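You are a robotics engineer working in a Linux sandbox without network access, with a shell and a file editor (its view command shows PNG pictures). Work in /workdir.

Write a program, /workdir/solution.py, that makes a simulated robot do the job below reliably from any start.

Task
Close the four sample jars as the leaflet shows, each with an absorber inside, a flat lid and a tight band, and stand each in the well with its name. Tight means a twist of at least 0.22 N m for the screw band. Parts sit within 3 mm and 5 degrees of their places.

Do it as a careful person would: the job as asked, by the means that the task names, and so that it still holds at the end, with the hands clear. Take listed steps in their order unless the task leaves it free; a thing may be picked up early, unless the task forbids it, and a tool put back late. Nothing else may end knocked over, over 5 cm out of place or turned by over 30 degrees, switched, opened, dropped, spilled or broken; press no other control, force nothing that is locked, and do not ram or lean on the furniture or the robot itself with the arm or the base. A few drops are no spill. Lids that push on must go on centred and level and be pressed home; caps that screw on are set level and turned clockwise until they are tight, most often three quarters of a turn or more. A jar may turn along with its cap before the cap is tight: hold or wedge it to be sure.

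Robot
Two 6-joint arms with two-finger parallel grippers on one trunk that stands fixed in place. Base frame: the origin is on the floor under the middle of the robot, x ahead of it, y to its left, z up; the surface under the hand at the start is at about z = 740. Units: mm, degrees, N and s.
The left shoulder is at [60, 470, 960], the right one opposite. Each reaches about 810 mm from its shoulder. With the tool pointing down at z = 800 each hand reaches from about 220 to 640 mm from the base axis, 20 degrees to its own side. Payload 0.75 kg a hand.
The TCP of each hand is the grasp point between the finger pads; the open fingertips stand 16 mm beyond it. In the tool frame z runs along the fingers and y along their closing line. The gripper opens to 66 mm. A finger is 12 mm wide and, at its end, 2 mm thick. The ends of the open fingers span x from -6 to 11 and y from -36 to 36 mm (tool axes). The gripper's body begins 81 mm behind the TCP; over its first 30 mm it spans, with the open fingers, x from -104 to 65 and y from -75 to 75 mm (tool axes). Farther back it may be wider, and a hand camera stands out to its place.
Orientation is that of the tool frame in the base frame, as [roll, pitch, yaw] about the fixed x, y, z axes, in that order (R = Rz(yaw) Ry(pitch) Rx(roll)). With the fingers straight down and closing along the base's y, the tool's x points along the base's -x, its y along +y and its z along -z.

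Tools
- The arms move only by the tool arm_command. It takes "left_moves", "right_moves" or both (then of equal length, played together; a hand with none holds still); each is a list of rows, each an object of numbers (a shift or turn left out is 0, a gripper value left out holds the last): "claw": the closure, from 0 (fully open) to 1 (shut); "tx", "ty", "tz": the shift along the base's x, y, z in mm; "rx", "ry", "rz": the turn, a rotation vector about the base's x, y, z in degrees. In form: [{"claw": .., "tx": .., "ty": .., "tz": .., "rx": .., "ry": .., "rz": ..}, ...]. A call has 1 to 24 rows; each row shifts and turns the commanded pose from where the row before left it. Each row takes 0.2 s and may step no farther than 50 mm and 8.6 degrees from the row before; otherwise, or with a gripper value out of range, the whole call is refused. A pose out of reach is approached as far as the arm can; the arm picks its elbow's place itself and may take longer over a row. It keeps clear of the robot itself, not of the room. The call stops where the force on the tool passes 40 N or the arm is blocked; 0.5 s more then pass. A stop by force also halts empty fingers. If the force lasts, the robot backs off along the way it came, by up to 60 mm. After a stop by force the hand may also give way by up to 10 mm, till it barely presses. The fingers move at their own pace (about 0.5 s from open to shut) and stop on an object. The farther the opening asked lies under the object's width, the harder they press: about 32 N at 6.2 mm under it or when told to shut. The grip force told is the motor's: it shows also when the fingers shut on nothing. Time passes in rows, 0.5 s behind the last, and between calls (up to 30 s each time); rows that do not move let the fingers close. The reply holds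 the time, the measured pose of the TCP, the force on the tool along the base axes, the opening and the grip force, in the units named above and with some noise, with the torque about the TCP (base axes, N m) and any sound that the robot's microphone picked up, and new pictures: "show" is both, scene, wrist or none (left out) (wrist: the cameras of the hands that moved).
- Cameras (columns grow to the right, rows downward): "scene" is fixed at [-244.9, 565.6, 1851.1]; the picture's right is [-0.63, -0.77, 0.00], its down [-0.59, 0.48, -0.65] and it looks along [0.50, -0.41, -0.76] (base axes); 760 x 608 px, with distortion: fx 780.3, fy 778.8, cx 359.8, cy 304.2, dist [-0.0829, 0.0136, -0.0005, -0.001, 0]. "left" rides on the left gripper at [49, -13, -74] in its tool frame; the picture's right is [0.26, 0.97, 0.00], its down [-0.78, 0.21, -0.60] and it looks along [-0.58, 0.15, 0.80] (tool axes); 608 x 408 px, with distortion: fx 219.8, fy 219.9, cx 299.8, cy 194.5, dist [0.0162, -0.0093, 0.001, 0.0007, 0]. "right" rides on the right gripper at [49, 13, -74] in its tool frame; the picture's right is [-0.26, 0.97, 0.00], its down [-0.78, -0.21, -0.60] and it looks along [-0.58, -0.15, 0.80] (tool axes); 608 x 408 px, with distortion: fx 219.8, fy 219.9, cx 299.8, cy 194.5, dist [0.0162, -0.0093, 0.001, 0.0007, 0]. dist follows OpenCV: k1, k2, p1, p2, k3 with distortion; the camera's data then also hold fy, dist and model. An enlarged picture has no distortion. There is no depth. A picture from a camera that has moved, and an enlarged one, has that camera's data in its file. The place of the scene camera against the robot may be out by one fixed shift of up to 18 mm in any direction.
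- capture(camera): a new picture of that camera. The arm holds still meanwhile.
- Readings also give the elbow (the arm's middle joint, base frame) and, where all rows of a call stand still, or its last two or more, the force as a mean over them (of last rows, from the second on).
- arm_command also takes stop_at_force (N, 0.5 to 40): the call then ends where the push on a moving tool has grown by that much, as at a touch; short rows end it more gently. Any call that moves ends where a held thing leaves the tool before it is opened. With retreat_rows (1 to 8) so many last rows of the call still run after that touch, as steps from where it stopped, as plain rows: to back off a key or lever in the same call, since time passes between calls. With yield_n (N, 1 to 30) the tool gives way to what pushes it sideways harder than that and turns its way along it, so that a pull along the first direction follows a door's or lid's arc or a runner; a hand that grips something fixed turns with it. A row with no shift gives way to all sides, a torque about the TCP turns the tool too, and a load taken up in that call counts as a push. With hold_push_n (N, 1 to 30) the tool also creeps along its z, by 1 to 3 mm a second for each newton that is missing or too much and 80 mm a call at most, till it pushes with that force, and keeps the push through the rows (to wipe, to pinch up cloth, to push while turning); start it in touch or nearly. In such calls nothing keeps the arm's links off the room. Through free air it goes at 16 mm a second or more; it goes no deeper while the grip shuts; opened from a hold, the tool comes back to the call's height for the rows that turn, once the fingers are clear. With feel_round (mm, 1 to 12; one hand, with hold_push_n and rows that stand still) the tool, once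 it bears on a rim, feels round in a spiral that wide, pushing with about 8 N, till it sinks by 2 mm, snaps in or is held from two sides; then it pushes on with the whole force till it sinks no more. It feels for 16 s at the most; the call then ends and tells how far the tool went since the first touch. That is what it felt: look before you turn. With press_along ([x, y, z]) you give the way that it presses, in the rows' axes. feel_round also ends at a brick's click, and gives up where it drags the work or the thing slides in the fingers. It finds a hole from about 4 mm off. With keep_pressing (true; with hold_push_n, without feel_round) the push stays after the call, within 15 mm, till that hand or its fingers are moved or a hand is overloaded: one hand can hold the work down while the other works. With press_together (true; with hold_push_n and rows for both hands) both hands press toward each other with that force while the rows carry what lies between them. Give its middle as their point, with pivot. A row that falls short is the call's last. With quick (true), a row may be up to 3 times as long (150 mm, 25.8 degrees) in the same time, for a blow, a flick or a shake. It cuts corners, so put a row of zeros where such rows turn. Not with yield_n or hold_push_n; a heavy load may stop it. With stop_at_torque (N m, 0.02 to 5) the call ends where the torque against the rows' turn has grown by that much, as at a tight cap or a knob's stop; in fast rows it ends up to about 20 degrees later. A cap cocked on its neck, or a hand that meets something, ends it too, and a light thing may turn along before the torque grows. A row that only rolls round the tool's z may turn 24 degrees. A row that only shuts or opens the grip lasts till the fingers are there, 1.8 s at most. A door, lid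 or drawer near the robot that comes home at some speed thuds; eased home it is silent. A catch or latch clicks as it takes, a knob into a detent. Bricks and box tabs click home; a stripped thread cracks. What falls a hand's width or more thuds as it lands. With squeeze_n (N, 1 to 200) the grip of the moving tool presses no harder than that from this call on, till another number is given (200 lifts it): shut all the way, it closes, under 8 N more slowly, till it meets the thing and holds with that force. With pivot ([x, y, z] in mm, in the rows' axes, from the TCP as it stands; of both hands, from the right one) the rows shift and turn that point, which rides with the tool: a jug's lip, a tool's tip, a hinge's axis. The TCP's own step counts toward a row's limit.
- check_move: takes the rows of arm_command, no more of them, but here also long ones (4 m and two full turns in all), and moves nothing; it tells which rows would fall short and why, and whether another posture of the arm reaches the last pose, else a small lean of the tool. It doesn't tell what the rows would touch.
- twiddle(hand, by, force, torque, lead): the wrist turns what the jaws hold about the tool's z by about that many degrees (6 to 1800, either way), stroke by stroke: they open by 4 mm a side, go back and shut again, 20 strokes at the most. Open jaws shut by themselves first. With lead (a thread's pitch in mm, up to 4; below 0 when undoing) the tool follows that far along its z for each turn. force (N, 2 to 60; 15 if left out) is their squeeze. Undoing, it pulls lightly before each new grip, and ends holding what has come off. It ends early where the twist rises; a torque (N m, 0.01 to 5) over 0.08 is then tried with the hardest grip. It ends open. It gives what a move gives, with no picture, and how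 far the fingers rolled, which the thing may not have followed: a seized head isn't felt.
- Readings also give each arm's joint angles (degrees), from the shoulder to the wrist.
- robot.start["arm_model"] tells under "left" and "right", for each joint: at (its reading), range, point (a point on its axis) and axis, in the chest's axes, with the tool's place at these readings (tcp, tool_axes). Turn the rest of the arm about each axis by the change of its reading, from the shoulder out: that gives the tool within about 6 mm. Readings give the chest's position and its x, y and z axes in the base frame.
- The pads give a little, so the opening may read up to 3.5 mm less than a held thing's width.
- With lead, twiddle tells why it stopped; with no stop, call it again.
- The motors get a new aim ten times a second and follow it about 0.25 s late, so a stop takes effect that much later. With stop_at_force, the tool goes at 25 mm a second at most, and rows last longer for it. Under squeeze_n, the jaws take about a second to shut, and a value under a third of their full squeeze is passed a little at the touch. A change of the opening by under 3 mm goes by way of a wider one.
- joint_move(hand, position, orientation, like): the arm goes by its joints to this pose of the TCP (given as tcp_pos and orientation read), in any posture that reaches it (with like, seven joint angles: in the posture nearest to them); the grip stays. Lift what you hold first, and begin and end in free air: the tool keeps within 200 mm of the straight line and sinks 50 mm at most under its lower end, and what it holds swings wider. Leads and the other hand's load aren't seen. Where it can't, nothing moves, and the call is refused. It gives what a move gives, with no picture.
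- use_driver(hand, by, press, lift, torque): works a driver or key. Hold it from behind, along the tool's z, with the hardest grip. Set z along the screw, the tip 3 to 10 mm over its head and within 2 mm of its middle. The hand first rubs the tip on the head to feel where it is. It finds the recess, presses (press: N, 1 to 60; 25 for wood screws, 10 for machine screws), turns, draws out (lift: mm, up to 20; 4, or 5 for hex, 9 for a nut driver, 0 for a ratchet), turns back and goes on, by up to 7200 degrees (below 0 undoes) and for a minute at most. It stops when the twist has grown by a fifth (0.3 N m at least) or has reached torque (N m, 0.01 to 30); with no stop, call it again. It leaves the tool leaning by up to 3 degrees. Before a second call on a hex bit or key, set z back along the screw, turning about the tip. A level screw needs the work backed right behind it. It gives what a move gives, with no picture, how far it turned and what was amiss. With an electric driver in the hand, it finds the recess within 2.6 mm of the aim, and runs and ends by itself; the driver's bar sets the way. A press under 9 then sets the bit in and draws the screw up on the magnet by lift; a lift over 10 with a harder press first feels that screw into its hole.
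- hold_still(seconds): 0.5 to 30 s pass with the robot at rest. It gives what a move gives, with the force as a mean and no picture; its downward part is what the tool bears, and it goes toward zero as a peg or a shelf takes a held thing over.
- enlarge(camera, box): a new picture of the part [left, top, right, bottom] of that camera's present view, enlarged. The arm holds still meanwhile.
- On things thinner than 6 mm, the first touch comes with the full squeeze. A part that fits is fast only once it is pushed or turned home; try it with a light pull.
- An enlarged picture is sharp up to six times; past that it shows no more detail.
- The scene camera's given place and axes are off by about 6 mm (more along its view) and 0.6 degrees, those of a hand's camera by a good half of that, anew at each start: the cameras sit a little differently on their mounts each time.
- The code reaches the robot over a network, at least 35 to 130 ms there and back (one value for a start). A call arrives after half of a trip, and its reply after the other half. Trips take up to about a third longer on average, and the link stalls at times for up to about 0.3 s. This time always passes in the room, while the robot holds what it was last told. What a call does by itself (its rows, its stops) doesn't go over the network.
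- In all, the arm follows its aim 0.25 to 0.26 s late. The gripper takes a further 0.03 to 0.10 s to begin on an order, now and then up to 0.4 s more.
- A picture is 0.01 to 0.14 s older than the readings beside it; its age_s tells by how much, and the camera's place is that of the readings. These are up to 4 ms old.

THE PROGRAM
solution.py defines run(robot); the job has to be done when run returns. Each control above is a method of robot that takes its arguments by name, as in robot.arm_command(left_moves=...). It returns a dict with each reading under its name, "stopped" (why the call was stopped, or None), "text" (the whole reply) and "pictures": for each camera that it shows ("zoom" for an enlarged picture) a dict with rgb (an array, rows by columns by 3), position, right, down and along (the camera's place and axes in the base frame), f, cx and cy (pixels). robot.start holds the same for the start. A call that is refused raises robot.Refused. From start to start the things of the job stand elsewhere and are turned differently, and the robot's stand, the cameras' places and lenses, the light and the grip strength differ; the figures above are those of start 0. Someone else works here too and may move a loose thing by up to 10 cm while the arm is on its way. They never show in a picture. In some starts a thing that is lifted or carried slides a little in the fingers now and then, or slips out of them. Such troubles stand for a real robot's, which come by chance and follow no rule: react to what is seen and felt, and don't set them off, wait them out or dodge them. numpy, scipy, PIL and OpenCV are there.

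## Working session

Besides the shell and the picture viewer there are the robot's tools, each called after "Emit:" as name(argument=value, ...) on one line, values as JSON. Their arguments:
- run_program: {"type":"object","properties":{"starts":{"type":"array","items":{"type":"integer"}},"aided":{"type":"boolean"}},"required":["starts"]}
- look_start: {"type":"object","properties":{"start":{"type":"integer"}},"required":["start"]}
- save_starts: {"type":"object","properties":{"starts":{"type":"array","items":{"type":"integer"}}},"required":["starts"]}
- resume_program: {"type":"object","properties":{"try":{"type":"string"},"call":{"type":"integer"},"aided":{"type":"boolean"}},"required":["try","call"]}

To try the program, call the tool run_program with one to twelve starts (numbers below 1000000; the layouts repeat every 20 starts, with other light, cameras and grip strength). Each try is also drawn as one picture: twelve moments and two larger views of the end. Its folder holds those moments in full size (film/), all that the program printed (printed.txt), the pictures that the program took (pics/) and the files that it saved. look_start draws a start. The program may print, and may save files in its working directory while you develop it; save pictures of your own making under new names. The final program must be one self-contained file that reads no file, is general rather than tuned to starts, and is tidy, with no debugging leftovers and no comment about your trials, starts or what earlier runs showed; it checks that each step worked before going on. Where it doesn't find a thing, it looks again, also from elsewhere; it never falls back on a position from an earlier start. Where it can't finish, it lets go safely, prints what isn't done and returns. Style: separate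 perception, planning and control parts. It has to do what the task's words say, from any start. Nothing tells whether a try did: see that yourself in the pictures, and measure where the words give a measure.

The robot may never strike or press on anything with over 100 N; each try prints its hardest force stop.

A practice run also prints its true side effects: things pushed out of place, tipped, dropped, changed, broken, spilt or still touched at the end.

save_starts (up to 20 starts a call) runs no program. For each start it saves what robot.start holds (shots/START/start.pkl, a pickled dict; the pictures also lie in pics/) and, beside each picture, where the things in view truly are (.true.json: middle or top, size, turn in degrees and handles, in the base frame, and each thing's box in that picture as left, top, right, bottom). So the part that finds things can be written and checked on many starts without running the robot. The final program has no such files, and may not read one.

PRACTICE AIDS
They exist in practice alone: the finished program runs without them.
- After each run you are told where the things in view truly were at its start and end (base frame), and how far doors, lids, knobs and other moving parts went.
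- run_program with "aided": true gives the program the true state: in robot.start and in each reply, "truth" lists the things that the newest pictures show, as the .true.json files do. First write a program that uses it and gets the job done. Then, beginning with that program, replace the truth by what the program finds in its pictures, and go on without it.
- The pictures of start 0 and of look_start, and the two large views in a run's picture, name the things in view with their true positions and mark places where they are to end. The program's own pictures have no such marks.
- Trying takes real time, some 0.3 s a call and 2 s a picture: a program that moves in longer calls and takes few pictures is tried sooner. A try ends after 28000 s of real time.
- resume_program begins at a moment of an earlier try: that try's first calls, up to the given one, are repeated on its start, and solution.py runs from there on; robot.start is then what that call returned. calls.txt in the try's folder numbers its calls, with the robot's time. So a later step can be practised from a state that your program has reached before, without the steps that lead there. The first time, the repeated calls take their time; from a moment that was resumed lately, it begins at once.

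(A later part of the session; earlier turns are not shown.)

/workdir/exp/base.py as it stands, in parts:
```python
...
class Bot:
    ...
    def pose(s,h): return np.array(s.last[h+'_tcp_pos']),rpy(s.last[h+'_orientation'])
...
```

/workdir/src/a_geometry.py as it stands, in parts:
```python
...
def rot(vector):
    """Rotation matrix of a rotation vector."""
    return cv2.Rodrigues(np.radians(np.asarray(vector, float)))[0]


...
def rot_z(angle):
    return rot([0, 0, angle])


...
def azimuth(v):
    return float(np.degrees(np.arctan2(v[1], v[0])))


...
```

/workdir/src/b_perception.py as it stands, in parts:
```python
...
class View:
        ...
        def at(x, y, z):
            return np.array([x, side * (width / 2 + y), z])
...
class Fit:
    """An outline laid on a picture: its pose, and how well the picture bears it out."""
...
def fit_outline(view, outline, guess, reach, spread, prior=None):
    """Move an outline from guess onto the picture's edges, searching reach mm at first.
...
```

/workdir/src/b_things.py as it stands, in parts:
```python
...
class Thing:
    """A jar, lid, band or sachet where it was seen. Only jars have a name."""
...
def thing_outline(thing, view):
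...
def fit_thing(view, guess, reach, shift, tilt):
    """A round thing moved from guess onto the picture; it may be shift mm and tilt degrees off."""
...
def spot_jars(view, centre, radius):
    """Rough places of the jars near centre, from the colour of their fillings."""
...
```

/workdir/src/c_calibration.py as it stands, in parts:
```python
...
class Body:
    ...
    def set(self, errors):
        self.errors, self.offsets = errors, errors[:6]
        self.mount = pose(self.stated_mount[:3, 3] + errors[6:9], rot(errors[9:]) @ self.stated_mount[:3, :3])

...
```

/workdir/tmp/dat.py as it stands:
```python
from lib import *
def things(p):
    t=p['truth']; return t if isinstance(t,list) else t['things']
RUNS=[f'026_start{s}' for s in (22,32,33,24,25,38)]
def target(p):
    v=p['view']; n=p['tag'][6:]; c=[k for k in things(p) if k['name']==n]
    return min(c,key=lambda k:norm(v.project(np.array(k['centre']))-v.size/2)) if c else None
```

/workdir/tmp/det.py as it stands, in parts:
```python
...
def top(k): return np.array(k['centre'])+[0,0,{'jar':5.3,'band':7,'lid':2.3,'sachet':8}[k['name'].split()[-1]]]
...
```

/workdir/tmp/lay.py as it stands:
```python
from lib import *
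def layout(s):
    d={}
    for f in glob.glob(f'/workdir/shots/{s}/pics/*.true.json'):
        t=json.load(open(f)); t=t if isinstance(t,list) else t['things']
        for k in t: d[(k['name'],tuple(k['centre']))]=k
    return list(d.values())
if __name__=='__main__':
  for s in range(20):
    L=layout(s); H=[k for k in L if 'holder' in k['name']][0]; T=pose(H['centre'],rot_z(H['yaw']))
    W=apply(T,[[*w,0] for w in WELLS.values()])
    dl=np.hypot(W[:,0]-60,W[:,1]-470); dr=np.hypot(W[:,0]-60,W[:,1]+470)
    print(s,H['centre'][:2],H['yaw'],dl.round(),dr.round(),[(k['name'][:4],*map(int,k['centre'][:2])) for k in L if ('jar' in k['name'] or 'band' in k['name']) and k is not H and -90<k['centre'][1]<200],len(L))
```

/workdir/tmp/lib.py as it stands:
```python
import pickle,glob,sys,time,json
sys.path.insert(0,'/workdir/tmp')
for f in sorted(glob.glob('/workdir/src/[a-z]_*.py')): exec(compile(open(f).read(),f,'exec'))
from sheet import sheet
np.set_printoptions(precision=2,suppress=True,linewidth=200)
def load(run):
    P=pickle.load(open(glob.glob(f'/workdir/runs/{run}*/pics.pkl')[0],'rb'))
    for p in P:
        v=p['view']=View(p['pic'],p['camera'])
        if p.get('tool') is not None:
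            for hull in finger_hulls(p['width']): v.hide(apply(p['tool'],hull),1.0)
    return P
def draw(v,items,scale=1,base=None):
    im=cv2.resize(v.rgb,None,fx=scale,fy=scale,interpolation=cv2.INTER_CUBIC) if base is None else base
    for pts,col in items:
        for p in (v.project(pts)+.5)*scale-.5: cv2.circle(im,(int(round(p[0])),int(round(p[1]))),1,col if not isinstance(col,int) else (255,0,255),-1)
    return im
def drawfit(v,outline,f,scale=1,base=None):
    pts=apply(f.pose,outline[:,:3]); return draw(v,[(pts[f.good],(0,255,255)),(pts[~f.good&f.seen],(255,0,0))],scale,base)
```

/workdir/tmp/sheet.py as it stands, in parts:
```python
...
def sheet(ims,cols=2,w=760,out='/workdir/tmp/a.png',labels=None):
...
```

View /workdir/tmp/a.png

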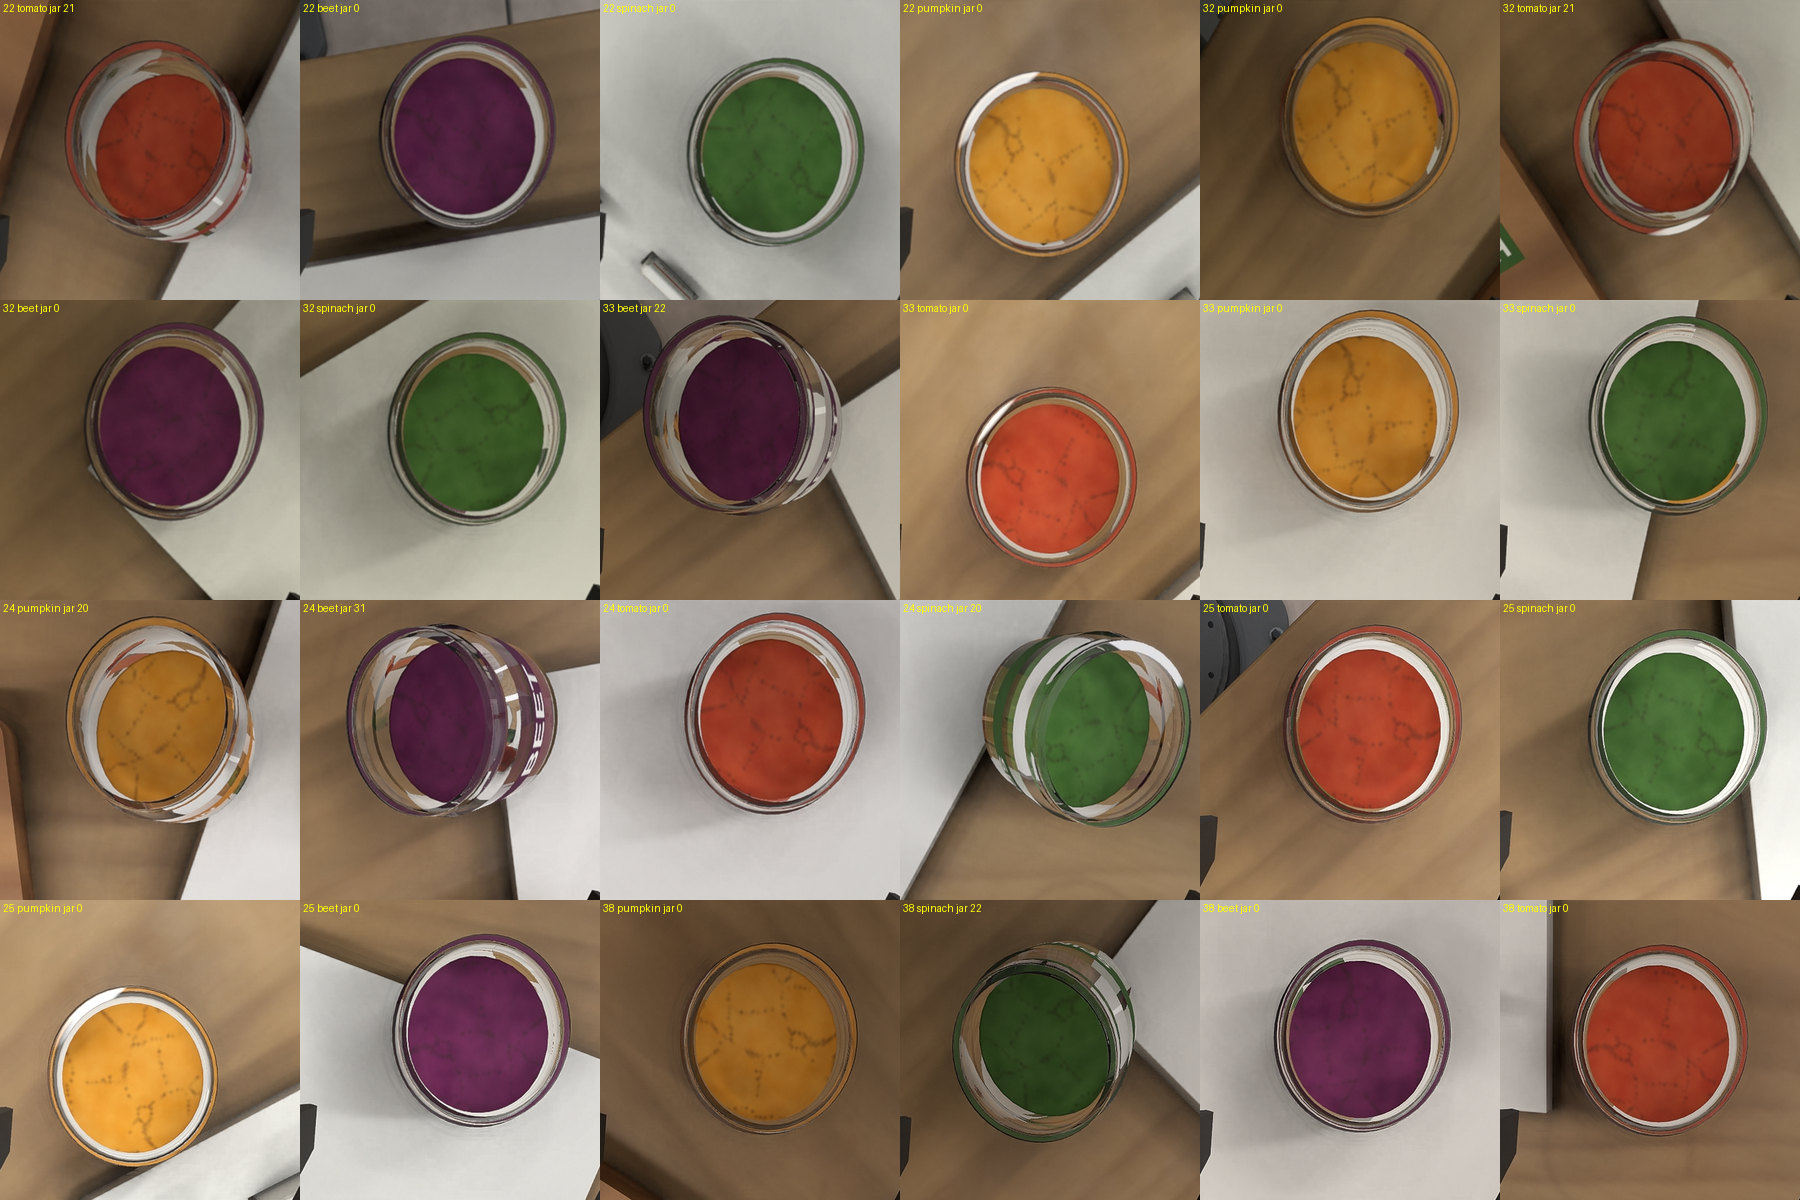

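```bash
cd /workdir/tmp; cat > j2.py <<'E'
from det import *
def jar_parts(jar,view):
    o=thing_outline(jar,view); f=o[:,9:].any(1); return o[f],o[~f]
def seed(view,guess):
    T=guess.pose
    for reach in (7.0,):
        T=fit_outline(view,jar_parts(guess.at(T),view)[0],T,reach,[10,10,8,.01,.01,.01],guess.pose).pose
    return guess.at(T)
def find_jars2(view,centre,radius):
    out=[]
    for spot in spot_jars(view,centre,radius):
        best=fit_thing(view,seed(view,spot),1.5,6.0,0.5); best.quality+=0.05
        if best.quality<0.93:
          for tilt in (18,28):
            for turn in range(0,360,30):
                g=seed(view,spot.at(pose(spot.position,rot(rot_z(turn)@[tilt,0,0]))))
                best=max(best,fit_thing(view,g,2.5,6.0,8.0),key=lambda t:t.quality)
        out.append(best)
    return out
if __name__=='__main__':
  ims=[];lab=[]
  for r in RUNS:
    P=load(r); H=pickle.load(open(glob.glob(f'/workdir/runs/{r}/cal.pkl')[0],'rb'))[1]; Ht=[k for p in P for k in things(p) if 'holder' in k['name']][0]; off=H[:3,3]-np.r_[Ht['centre'][:2],766]
    for p in P:
        if p['tag'].startswith('close') and p['tag'].endswith('jar'):
            k=target(p)
            if k is None: continue
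            v=p['view']; c=top(k)+off; t0=time.time(); F=find_jars2(v,np.r_[c[:2]+[5,-5],781],40)
            print(r[-2:],k['name'],k['tilt'],[(t.name or '',round(float(t.quality),2),(t.position-c).round(1).tolist(),round(t.tilt,1),round(azimuth(t.axis))) for t in F],round(time.time()-t0,1))
            im=v.rgb.copy()
            for t in F:
                o=thing_outline(t,v); f=fit_outline(v,o,t.pose,.1,[.01]*6); im=drawfit(v,o,f,1,im)
            h,w=im.shape[:2]; ims.append(im[:,(w-h)//2:(w+h)//2]); lab.append(f"{r[-2:]} {k['name']} {k['tilt']}")
  sheet(ims,6,320,labels=lab)
E
python j2.py
```

```text
22 tomato jar 21 [('tomato', 0.83, [-0.2, -1.2, 1.4], 22.1, -90)] 1.1
22 beet jar 0 [('beet', 0.68, [-1.4, -1.1, -4.6], 18.5, -58)] 1.1
22 spinach jar 0 [('spinach', 1.04, [-2.8, 1.3, 1.0], 0.5, 163)] 0.1
22 pumpkin jar 0 [('pumpkin', 0.62, [-2.9, 2.1, -0.2], 13.9, 32)] 1.0
32 pumpkin jar 0 [('pumpkin', 0.63, [-1.6, 5.6, -12.8], 18.4, 147)] 1.0
32 tomato jar 21 [('tomato', 0.88, [0.9, -1.1, -0.4], 20.0, -78)] 0.9
32 beet jar 0 [('beet', 1.05, [-0.2, 0.8, -0.5], 0.6, 82)] 0.1
32 spinach jar 0 [('spinach', 1.05, [-0.5, 0.3, -1.0], 0.3, 68)] 0.1
33 beet jar 22 [('beet', 0.99, [-3.3, -3.7, 0.3], 21.8, -121)] 1.0
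33 tomato jar 0 [('tomato', 0.62, [-3.0, 3.9, -6.1], 13.9, 82)] 0.9
33 pumpkin jar 0 [('pumpkin', 1.05, [-3.4, -1.2, -0.1], 0.2, 140)] 0.1
33 spinach jar 0 [('spinach', 1.04, [-4.5, -0.8, 0.0], 0.3, 145)] 0.1
24 pumpkin jar 20 [('pumpkin', 0.95, [-2.8, -3.3, -0.2], 20.3, -105)] 1.0
24 beet jar 31 [('beet', 0.7, [-3.7, -3.9, 0.1], 27.9, -108)] 0.9
24 tomato jar 0 [('tomato', 1.04, [-4.1, -0.5, 0.5], 0.2, -170)] 0.1
24 spinach jar 20 [('spinach', 0.99, [-6.5, 1.2, 0.7], 19.4, 78)] 0.9
25 tomato jar 0 [('tomato', 0.66, [-0.4, -2.5, -4.6], 19.7, -92)] 0.9
25 spinach jar 0 [('spinach', 0.66, [-2.1, -1.2, -3.1], 18.9, -88)] 0.9
25 pumpkin jar 0 [('pumpkin', 0.66, [-3.8, -0.5, -4.6], 15.1, -30)] 0.9
25 beet jar 0 [('beet', 1.05, [-5.1, -2.0, -0.3], 0.3, 159)] 0.1
38 pumpkin jar 0 [('pumpkin', 0.61, [-3.3, 0.7, -5.0], 11.8, -175)] 0.9
38 spinach jar 22 [('spinach', 0.9, [1.0, -0.9, -0.9], 22.3, -84)] 0.9
38 beet jar 0 [('beet', 1.04, [1.1, 1.3, -0.2], 0.2, 137)] 0.1
38 tomato jar 0 [('tomato', 0.72, [2.9, 0.8, -4.1], 15.6, -7)] 0.9
```

View /workdir/tmp/a.png

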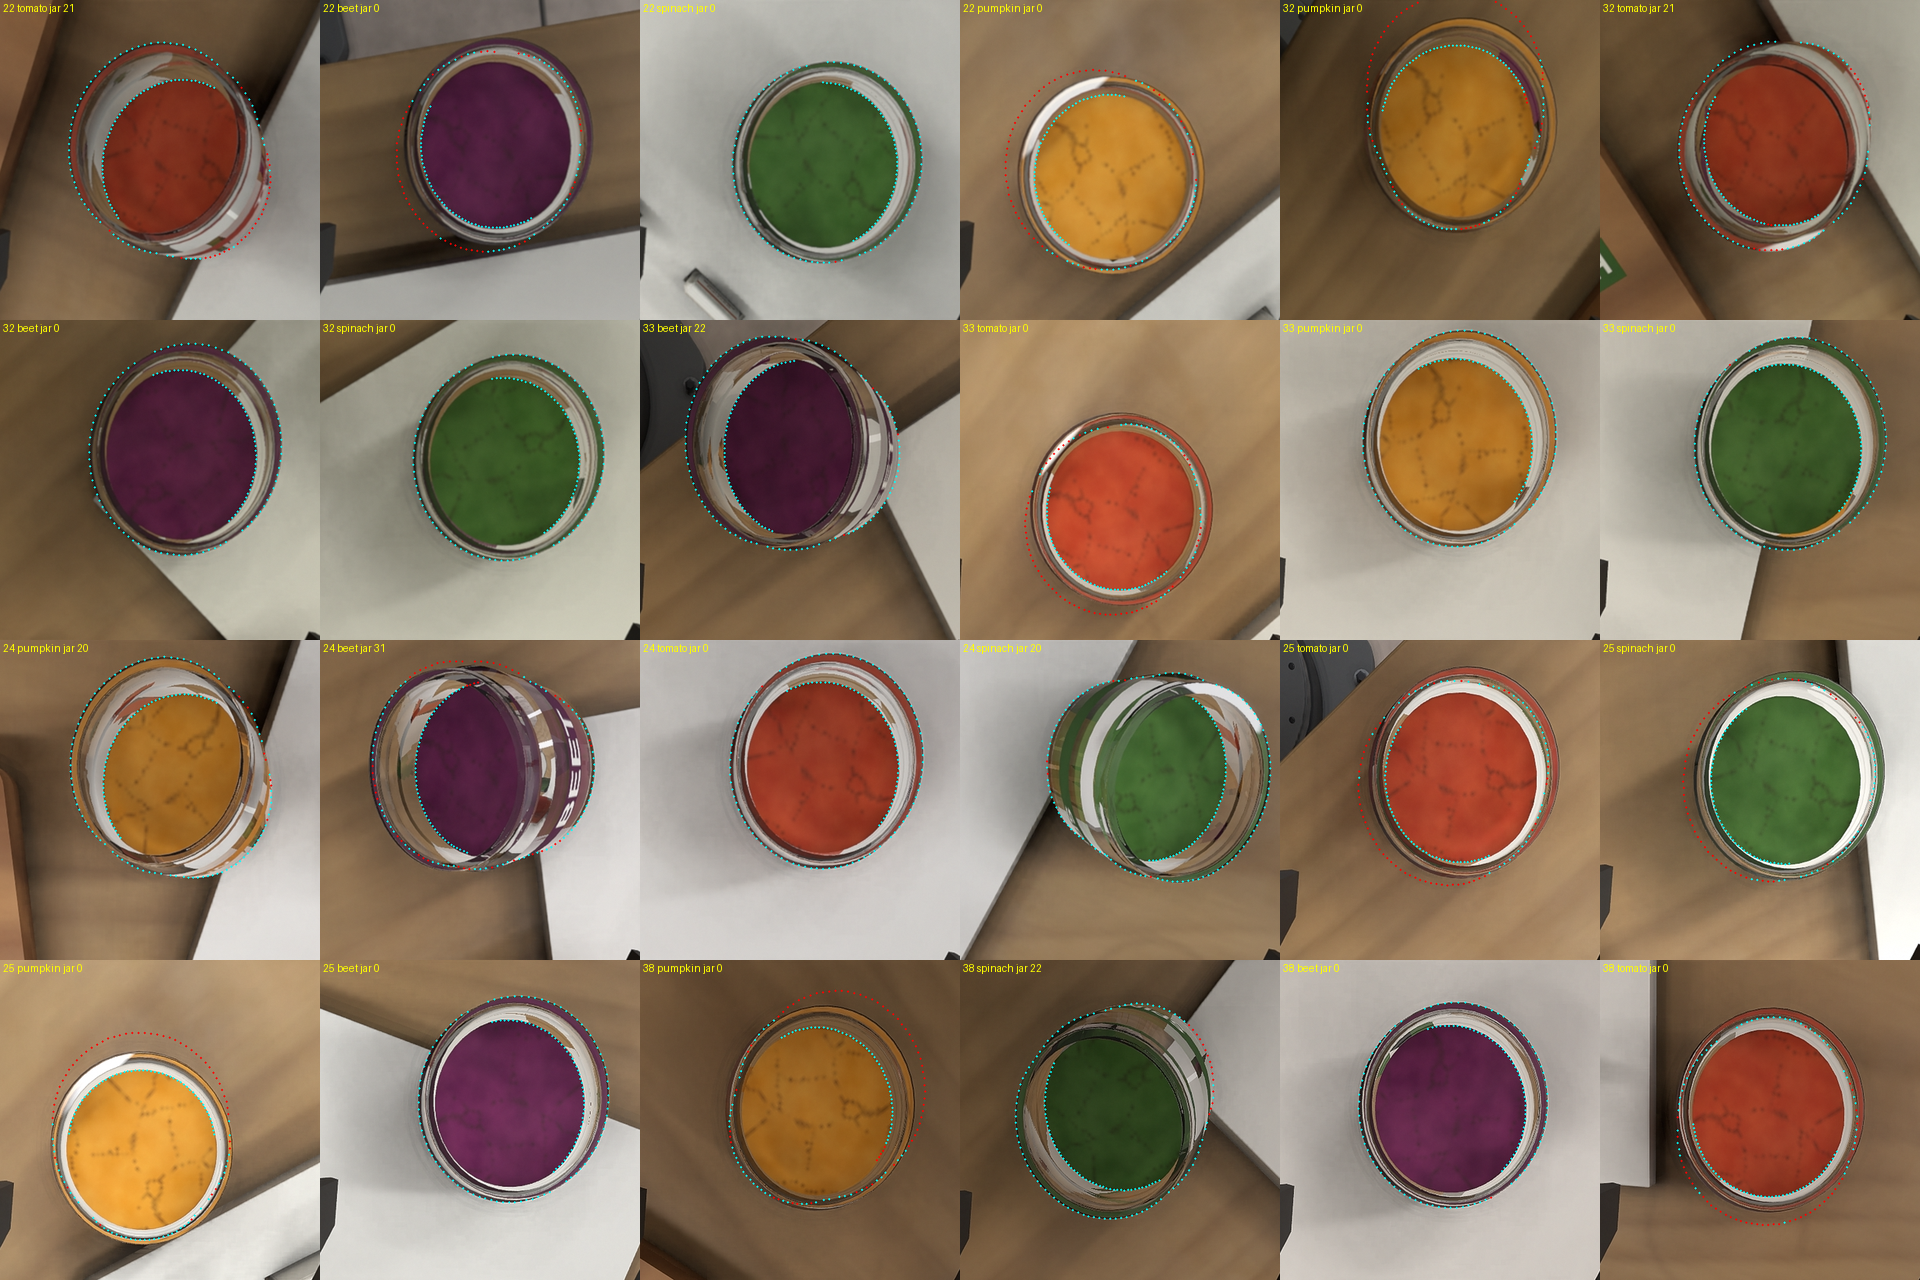

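```bash
cd /workdir/tmp; cat > j3.py <<'E'
from j2 import *
ims=[];lab=[]
for r in RUNS:
    P=load(r); H=pickle.load(open(glob.glob(f'/workdir/runs/{r}/cal.pkl')[0],'rb'))[1]; Ht=[k for p in P for k in things(p) if 'holder' in k['name']][0]; off=H[:3,3]-np.r_[Ht['centre'][:2],766]
    for p in P:
        if p['tag'].startswith('close') and p['tag'].endswith('jar'):
            k=target(p)
            if k is None or k['tilt'] or k['centre'][2]>775: continue
            v=p['view']; c=top(k)+off; spot=spot_jars(v,np.r_[c[:2]+[5,-5],774.3],40)[0]
            g=seed(v,spot); t=fit_thing(v,g,1.5,6.0,0.5)
            print(r[-2:],k['name'],spot.position-c,g.position-c,t.position-c,t.quality,t.tilt)
            for u in (g,t):
                o=thing_outline(u,v); f=fit_outline(v,o,u.pose,.1,[.01]*6); im=drawfit(v,o,f,1)
                h,w=im.shape[:2]; ims.append(im[:,(w-h)//2:(w+h)//2]); lab.append(f"{r[-2:]} {k['name']} {k['tilt']}")
sheet(ims[:12],4,480,labels=lab)
E
python j3.py
```

```text
22 beet jar [-5.  1.  0.] [-1.69 -1.11 -0.8 ] [-1.63 -1.23  0.04] 0.8857142857142857 0.6855532821453902
22 pumpkin jar [-5. -1.  0.] [-3.59  2.04  2.95] [-3.89  1.72  1.05] 0.9606299212598425 0.24577844689708278
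32 pumpkin jar [3. 0. 0.] [1.02 0.56 0.32] [ 1.13  1.21 -2.16] 0.8992805755395683 0.5160473993081844
33 tomato jar [-4. -1.  0.] [-4.28 -2.64  2.26] [-4.09 -2.37  3.59] 0.302158273381295 0.020532376754851773
25 tomato jar [-2.  1.  0.] [-0.42 -2.26 -0.2 ] [-0.42 -2.28 -0.  ] 0.9857142857142858 0.2943248765017612
25 spinach jar [-4.  2.  0.] [-1.8  -1.57 -0.37] [-1.78 -1.62 -0.14] 0.9858156028368794 0.12681166699163884
25 pumpkin jar [-6. -2.  0.] [-5.19  0.77 -1.12] [-5.23  0.79 -1.7 ] 0.9239130434782609 0.34767443749872823
38 pumpkin jar [-4.  1.  0.] [-0.    0.42  1.19] [-0.19  0.48  0.45] 0.9565217391304348 0.13184842922939075
38 tomato jar [-2.  1.  0.] [1.9  0.09 0.02] [ 1.48  0.5  -2.  ] 0.9777777777777777 0.33492686087289325
```

View /workdir/tmp/a.png

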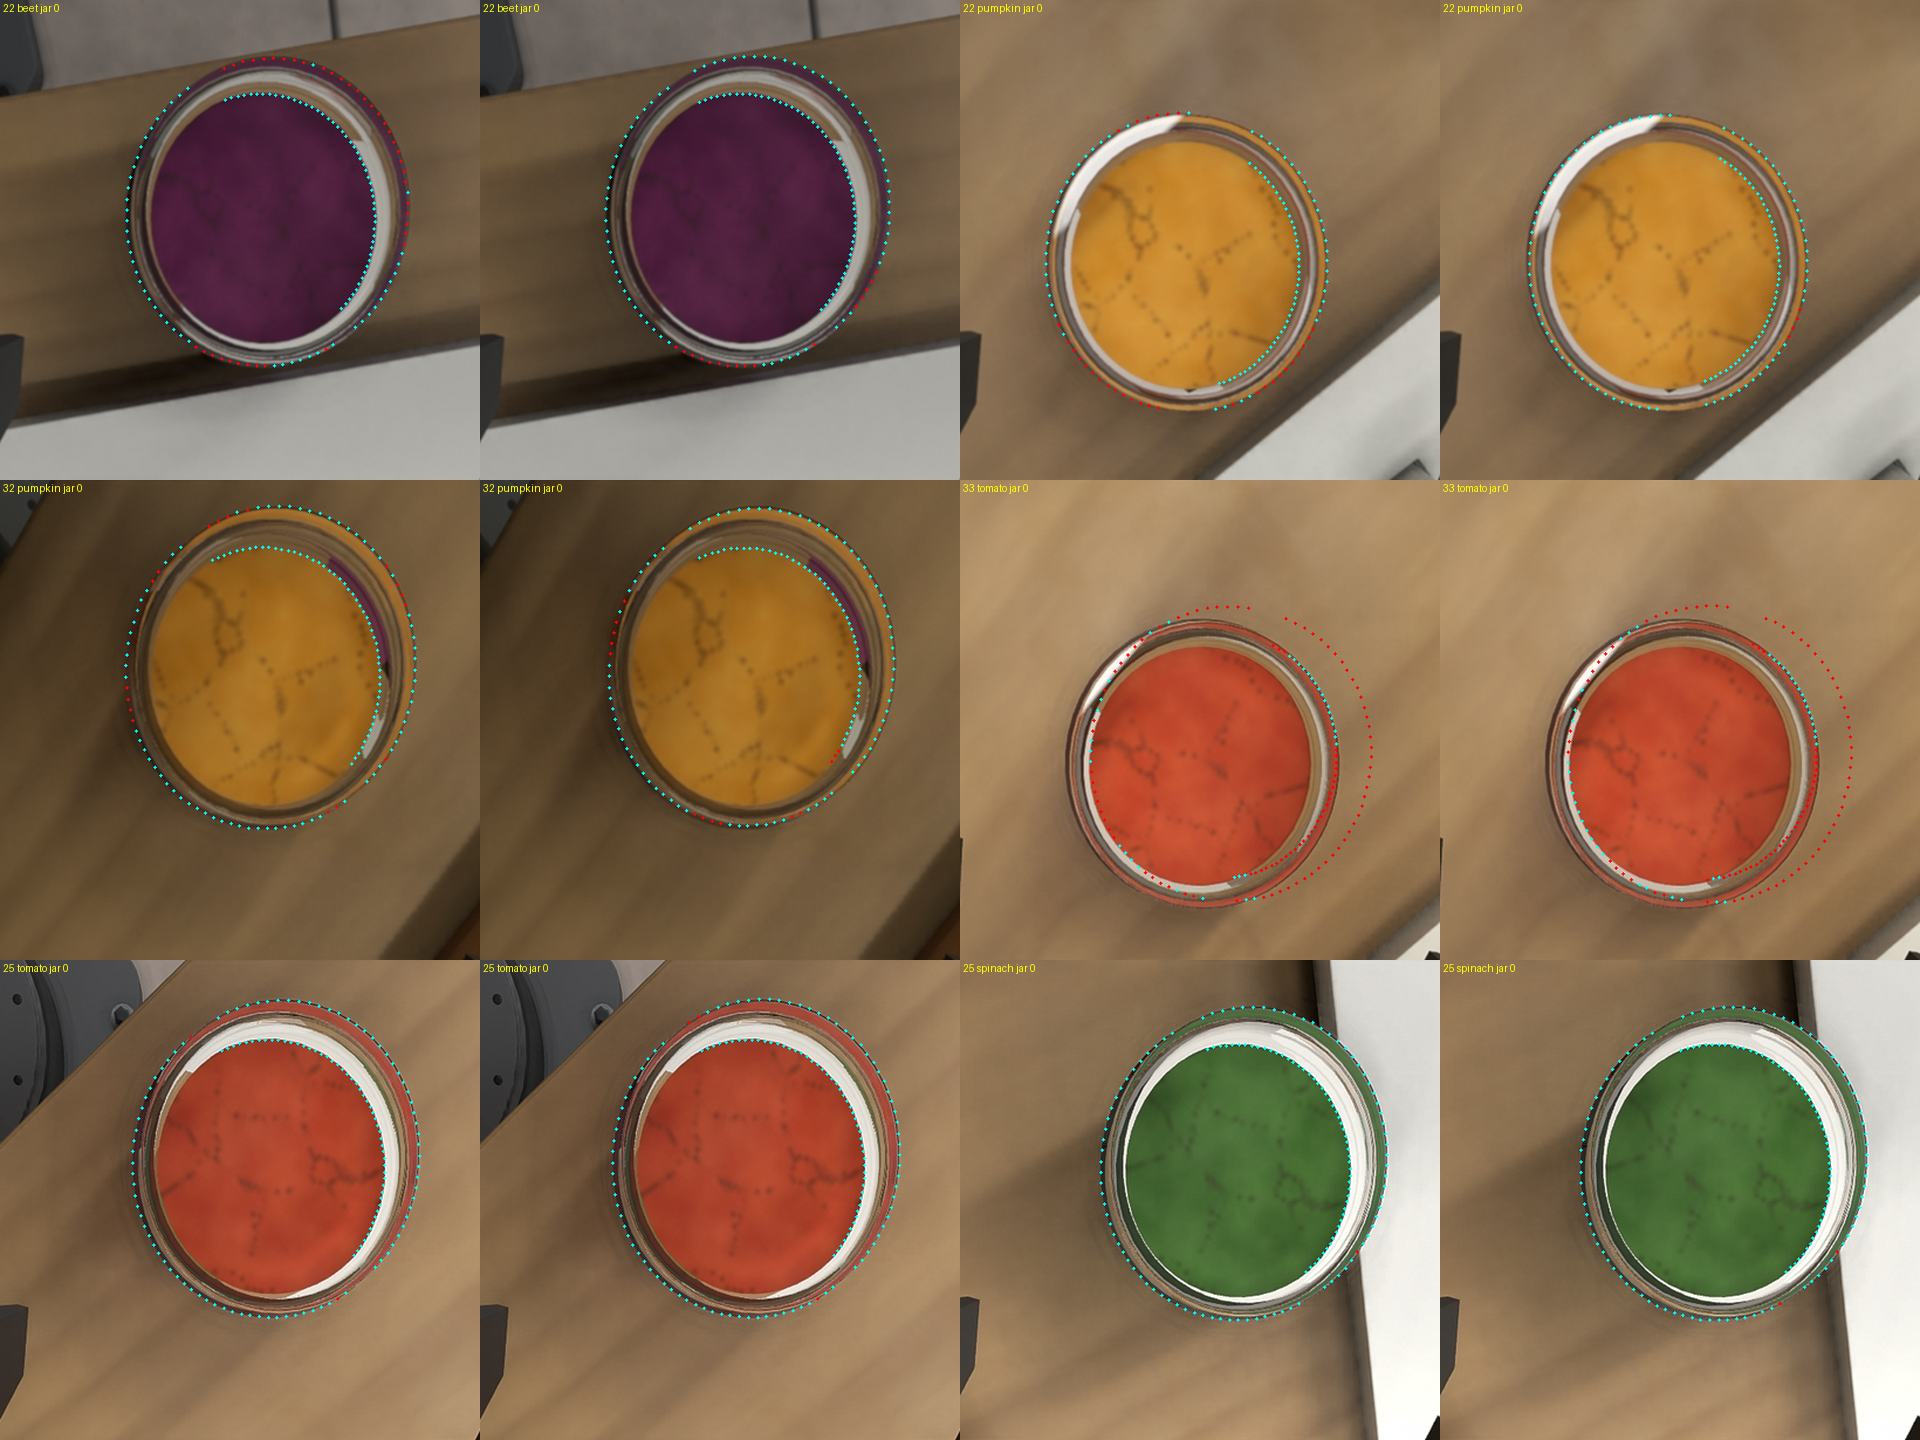

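```bash
cd /workdir/tmp; cat > b1.py <<'E'
from det import *
ims=[];lab=[]
for r in RUNS:
    P=load(r); H=pickle.load(open(glob.glob(f'/workdir/runs/{r}/cal.pkl')[0],'rb'))[1]; Ht=[k for p in P for k in things(p) if 'holder' in k['name']][0]; off=H[:3,3]-np.r_[Ht['centre'][:2],766]
    for p in P:
        if p['tag'].startswith('close') and p['tag'].endswith('band'):
            k=target(p)
            if k is None: continue
            v=p['view']; c=top(k)+off
            t=fit_thing(v,Thing('band',pose(c)),4,[6,6,1.5],.3)
            o=thing_outline(t,v); f=fit_outline(v,o,t.pose,.1,[.01]*6); im=drawfit(v,o[::3],Fit(f.pose,0,f.seen[::3],f.good[::3]),1)
            h,w=im.shape[:2]; ims.append(im[:,(w-h)//2:(w+h)//2]); lab.append(f"{r[-2:]} {k['name']} {k['tilt']} {t.quality:.2f}")
sheet(ims[:15],5,390,labels=lab)
E
python b1.py
```

```text
(no output)
```

View /workdir/tmp/a.png

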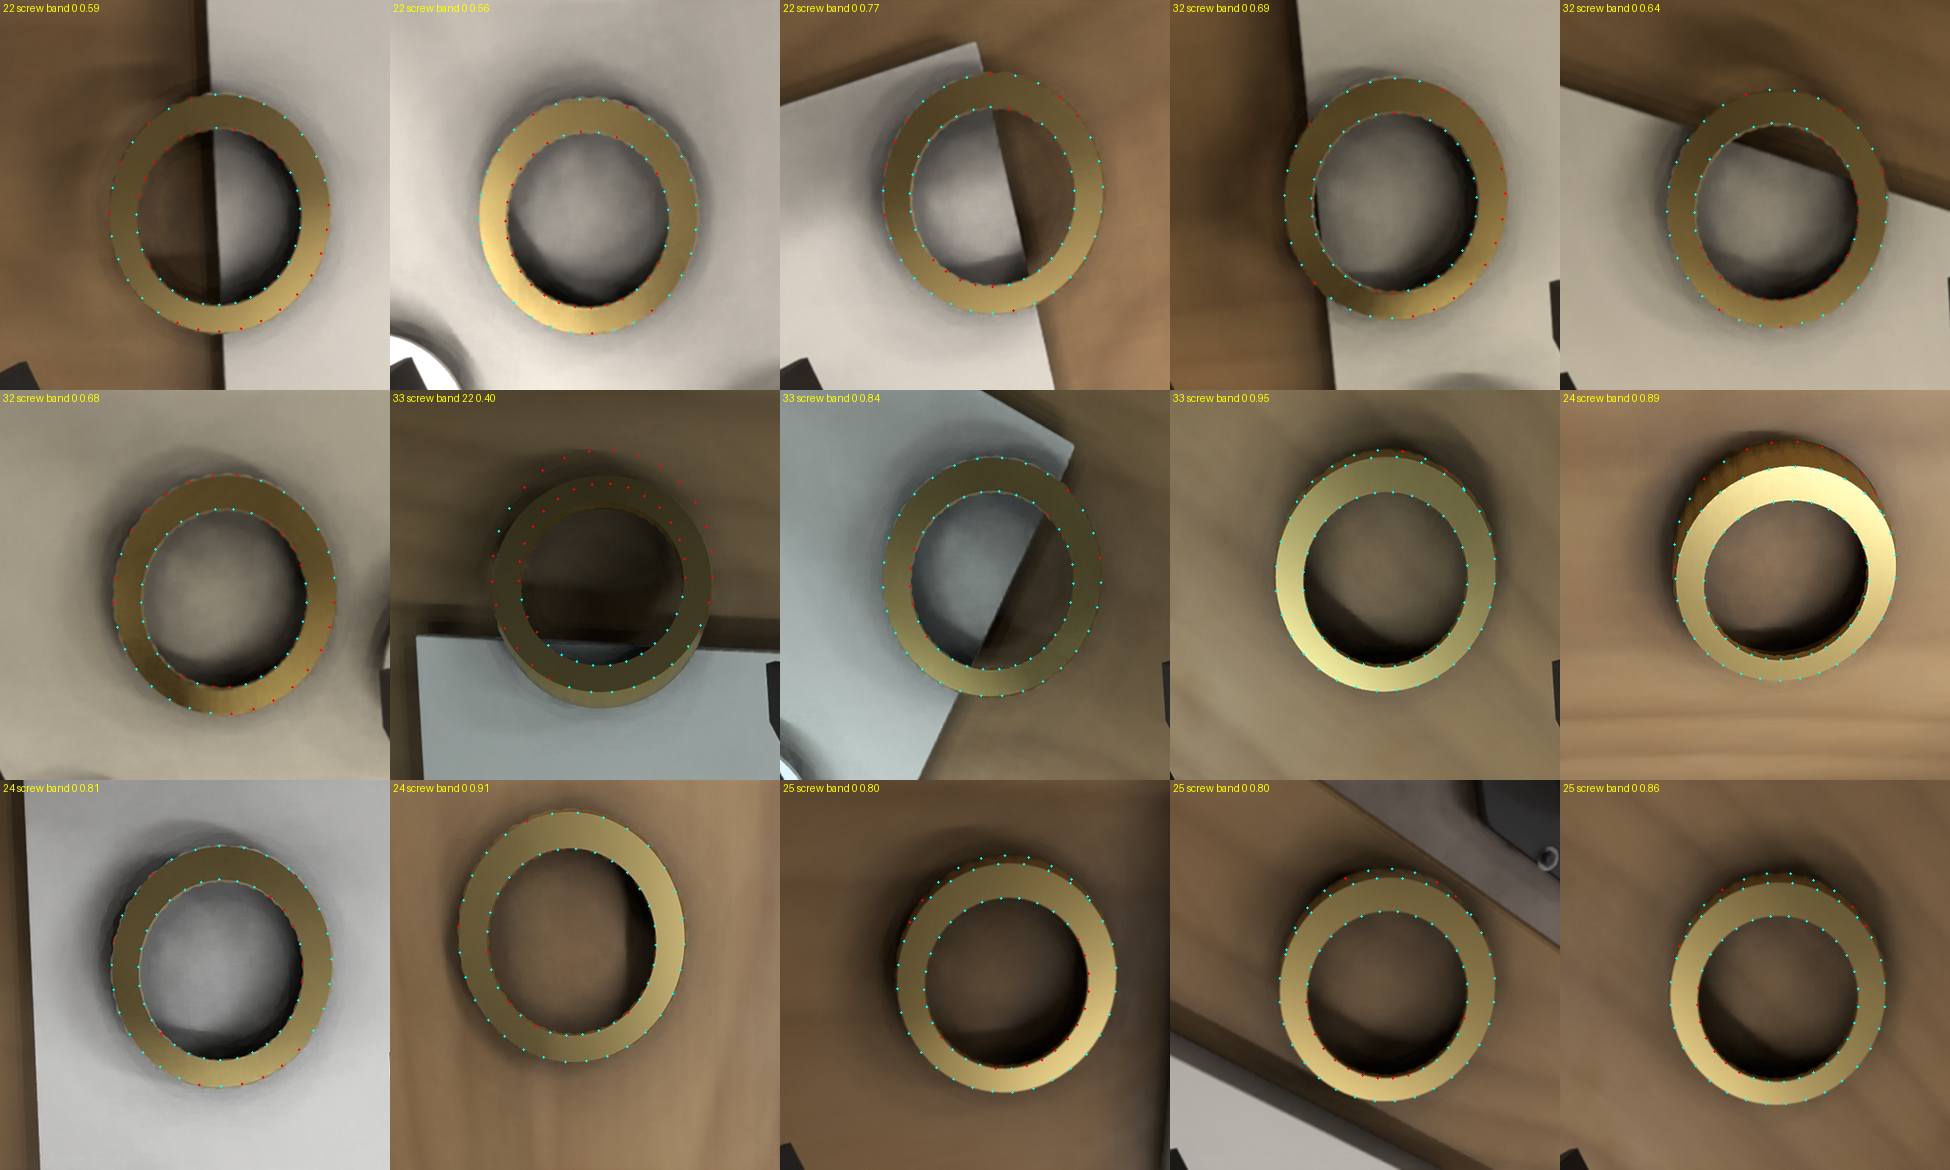

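```bash
cd /workdir/tmp; python - <<'E'
from lay import *
import collections
C=collections.defaultdict(list)
for s in range(20):
    for k in layout(s):
        n=k['name'].split()[-1]
        C[n].append((k['tilt'],int(k['centre'][2]),int(k['centre'][0]),int(k['centre'][1]),k['yaw']))
for n,v in C.items():
    a=np.array(v); print(n,len(v),sorted(collections.Counter((t,z) for t,z,*_ in v).items()),'x',a[:,2].min(),a[:,2].max(),'y',a[:,3].min(),a[:,3].max())
print(sorted((x,y) for t,z,x,y,_ in C['band']))
print(sorted((x,y) for t,z,x,y,_ in C['jar']))
print(sorted(set((w) for t,z,x,y,w in C['sachet'])))
print(sorted((x,y) for t,z,x,y,_ in C['sachet']))
print(C['board'])
E
grep -n "board" ../runs/026_start22/printed.txt | head
```

```text
holder 20 [((0, 753), 20)] x 411.0 554.0 y 18.0 119.0
jar 79 [((0, 769), 31), ((0, 784), 29), ((20, 776), 3), ((21, 776), 2), ((22, 776), 2), ((22, 777), 2), ((23, 777), 1), ((24, 777), 2), ((26, 777), 2), ((27, 777), 1), ((30, 778), 1), ((31, 778), 3)] x 240.0 685.0 y -10.0 534.0
sachet 77 [((90, 760), 77)] x 474.0 625.0 y 228.0 501.0
lid 79 [((0, 766), 79)] x 401.0 610.0 y -394.0 -103.0
band 64 [((0, 747), 27), ((0, 762), 27), ((16, 754), 1), ((16, 755), 1), ((19, 756), 1), ((20, 756), 1), ((21, 757), 1), ((22, 757), 2), ((23, 758), 1), ((27, 759), 1), ((28, 760), 1)] x 289.0 686.0 y -448.0 67.0
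board 1 [((0, 752), 1)] x 494.0 494.0 y -243.0 -243.0
[(289, -382), (291, -303), (299, -268), (302, -384), (308, -263), (309, -337), (309, -271), (309, -214), (311, -105), (314, -281), (317, -114), (319, -20), (319, 59), (320, -365), (321, -348), (323, -351), (323, 27), (329, -275), (329, -18), (337, -289), (339, -380), (339, -94), (340, 67), (342, -16), (344, -310), (345, -157), (345, -11), (347, -258), (348, -364), (352, -154), (353, -388), (354, -47), (362, -300), (366, -44), (368, -142), (379, -155), (384, 59), (386, -100), (389, -173), (393, -149), (394, -409), (395, -115), (398, -392), (399, -114), (409, -243), (424, -276), (428, -448), (428, -373), (431, -308), (436, -325), (442, -287), (442, -286), (443, -285), (454, -378), (476, -243), (489, -223), (502, -252), (536, -300), (574, -407), (595, -425), (663, -266), (666, -288), (666, -266), (686, -239)]
[(240, 58), (285, 213), (303, 320), (304, 452), (308, 196), (308, 423), (314, 148), (316, 362), (323, 129), (324, 123), (324, 146), (324, 166), (328, 130), (334, -10), (337, 231), (339, 82), (341, 83), (341, 119), (343, 174), (345, 254), (348, 445), (350, 438), (351, 299), (353, 336), (360, 278), (360, 454), (365, 347), (365, 442), (370, 301), (371, 282), (377, 4), (395, 361), (399, 178), (399, 238), (403, 259), (409, 424), (417, 321), (422, 321), (431, 208), (442, 356), (442, 497), (452, 342), (453, 218), (461, 210), (462, 220), (466, 449), (467, 518), (468, 447), (472, 351), (474, 341), (474, 520), (476, 226), (480, 341), (485, 498), (486, 297), (486, 487), (491, 511), (501, 431), (505, 357), (511, 497), (524, 375), (532, 343), (535, 477), (542, 318), (568, 250), (585, 534), (599, 481), (601, 176), (614, 529), (616, 505), (641, 472), (655, 409), (659, 442), (661, 365), (666, 388), (669, 313), (669, 380), (678, 423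), (685, 425)]
[-104.0, -100.0, -96.0, -94.0, -93.0, -92.0, -91.0, -90.0, -88.0, -87.0, -86.0, -80.0, -77.0, -75.0]
[(474, 423), (483, 368), (493, 313), (493, 421), (502, 258), (506, 367), (518, 312), (530, 258), (556, 475), (557, 249), (557, 280), (557, 303), (558, 359), (559, 228), (559, 284), (559, 305), (559, 340), (559, 396), (559, 415), (560, 298), (560, 471), (561, 276), (561, 361), (562, 354), (563, 336), (563, 416), (565, 410), (565, 501), (568, 436), (569, 391), (569, 421), (571, 331), (571, 380), (572, 252), (574, 324), (575, 447), (577, 268), (580, 447), (581, 386), (582, 366), (585, 307), (586, 271), (586, 271), (586, 327), (586, 383), (586, 383), (586, 439), (586, 439), (592, 474), (593, 242), (594, 393), (595, 312), (596, 418), (597, 298), (599, 361), (600, 362), (601, 354), (602, 278), (604, 306), (604, 429), (605, 410), (607, 334), (607, 373), (609, 317), (609, 338), (611, 261), (611, 390), (613, 415), (615, 446), (620, 426), (621, 400), (621, 456), (622, 288), (622, 344), (622, 370), (623, 314), (625, 258)]
[(0, 752, 494, -243, -88.0)]
```

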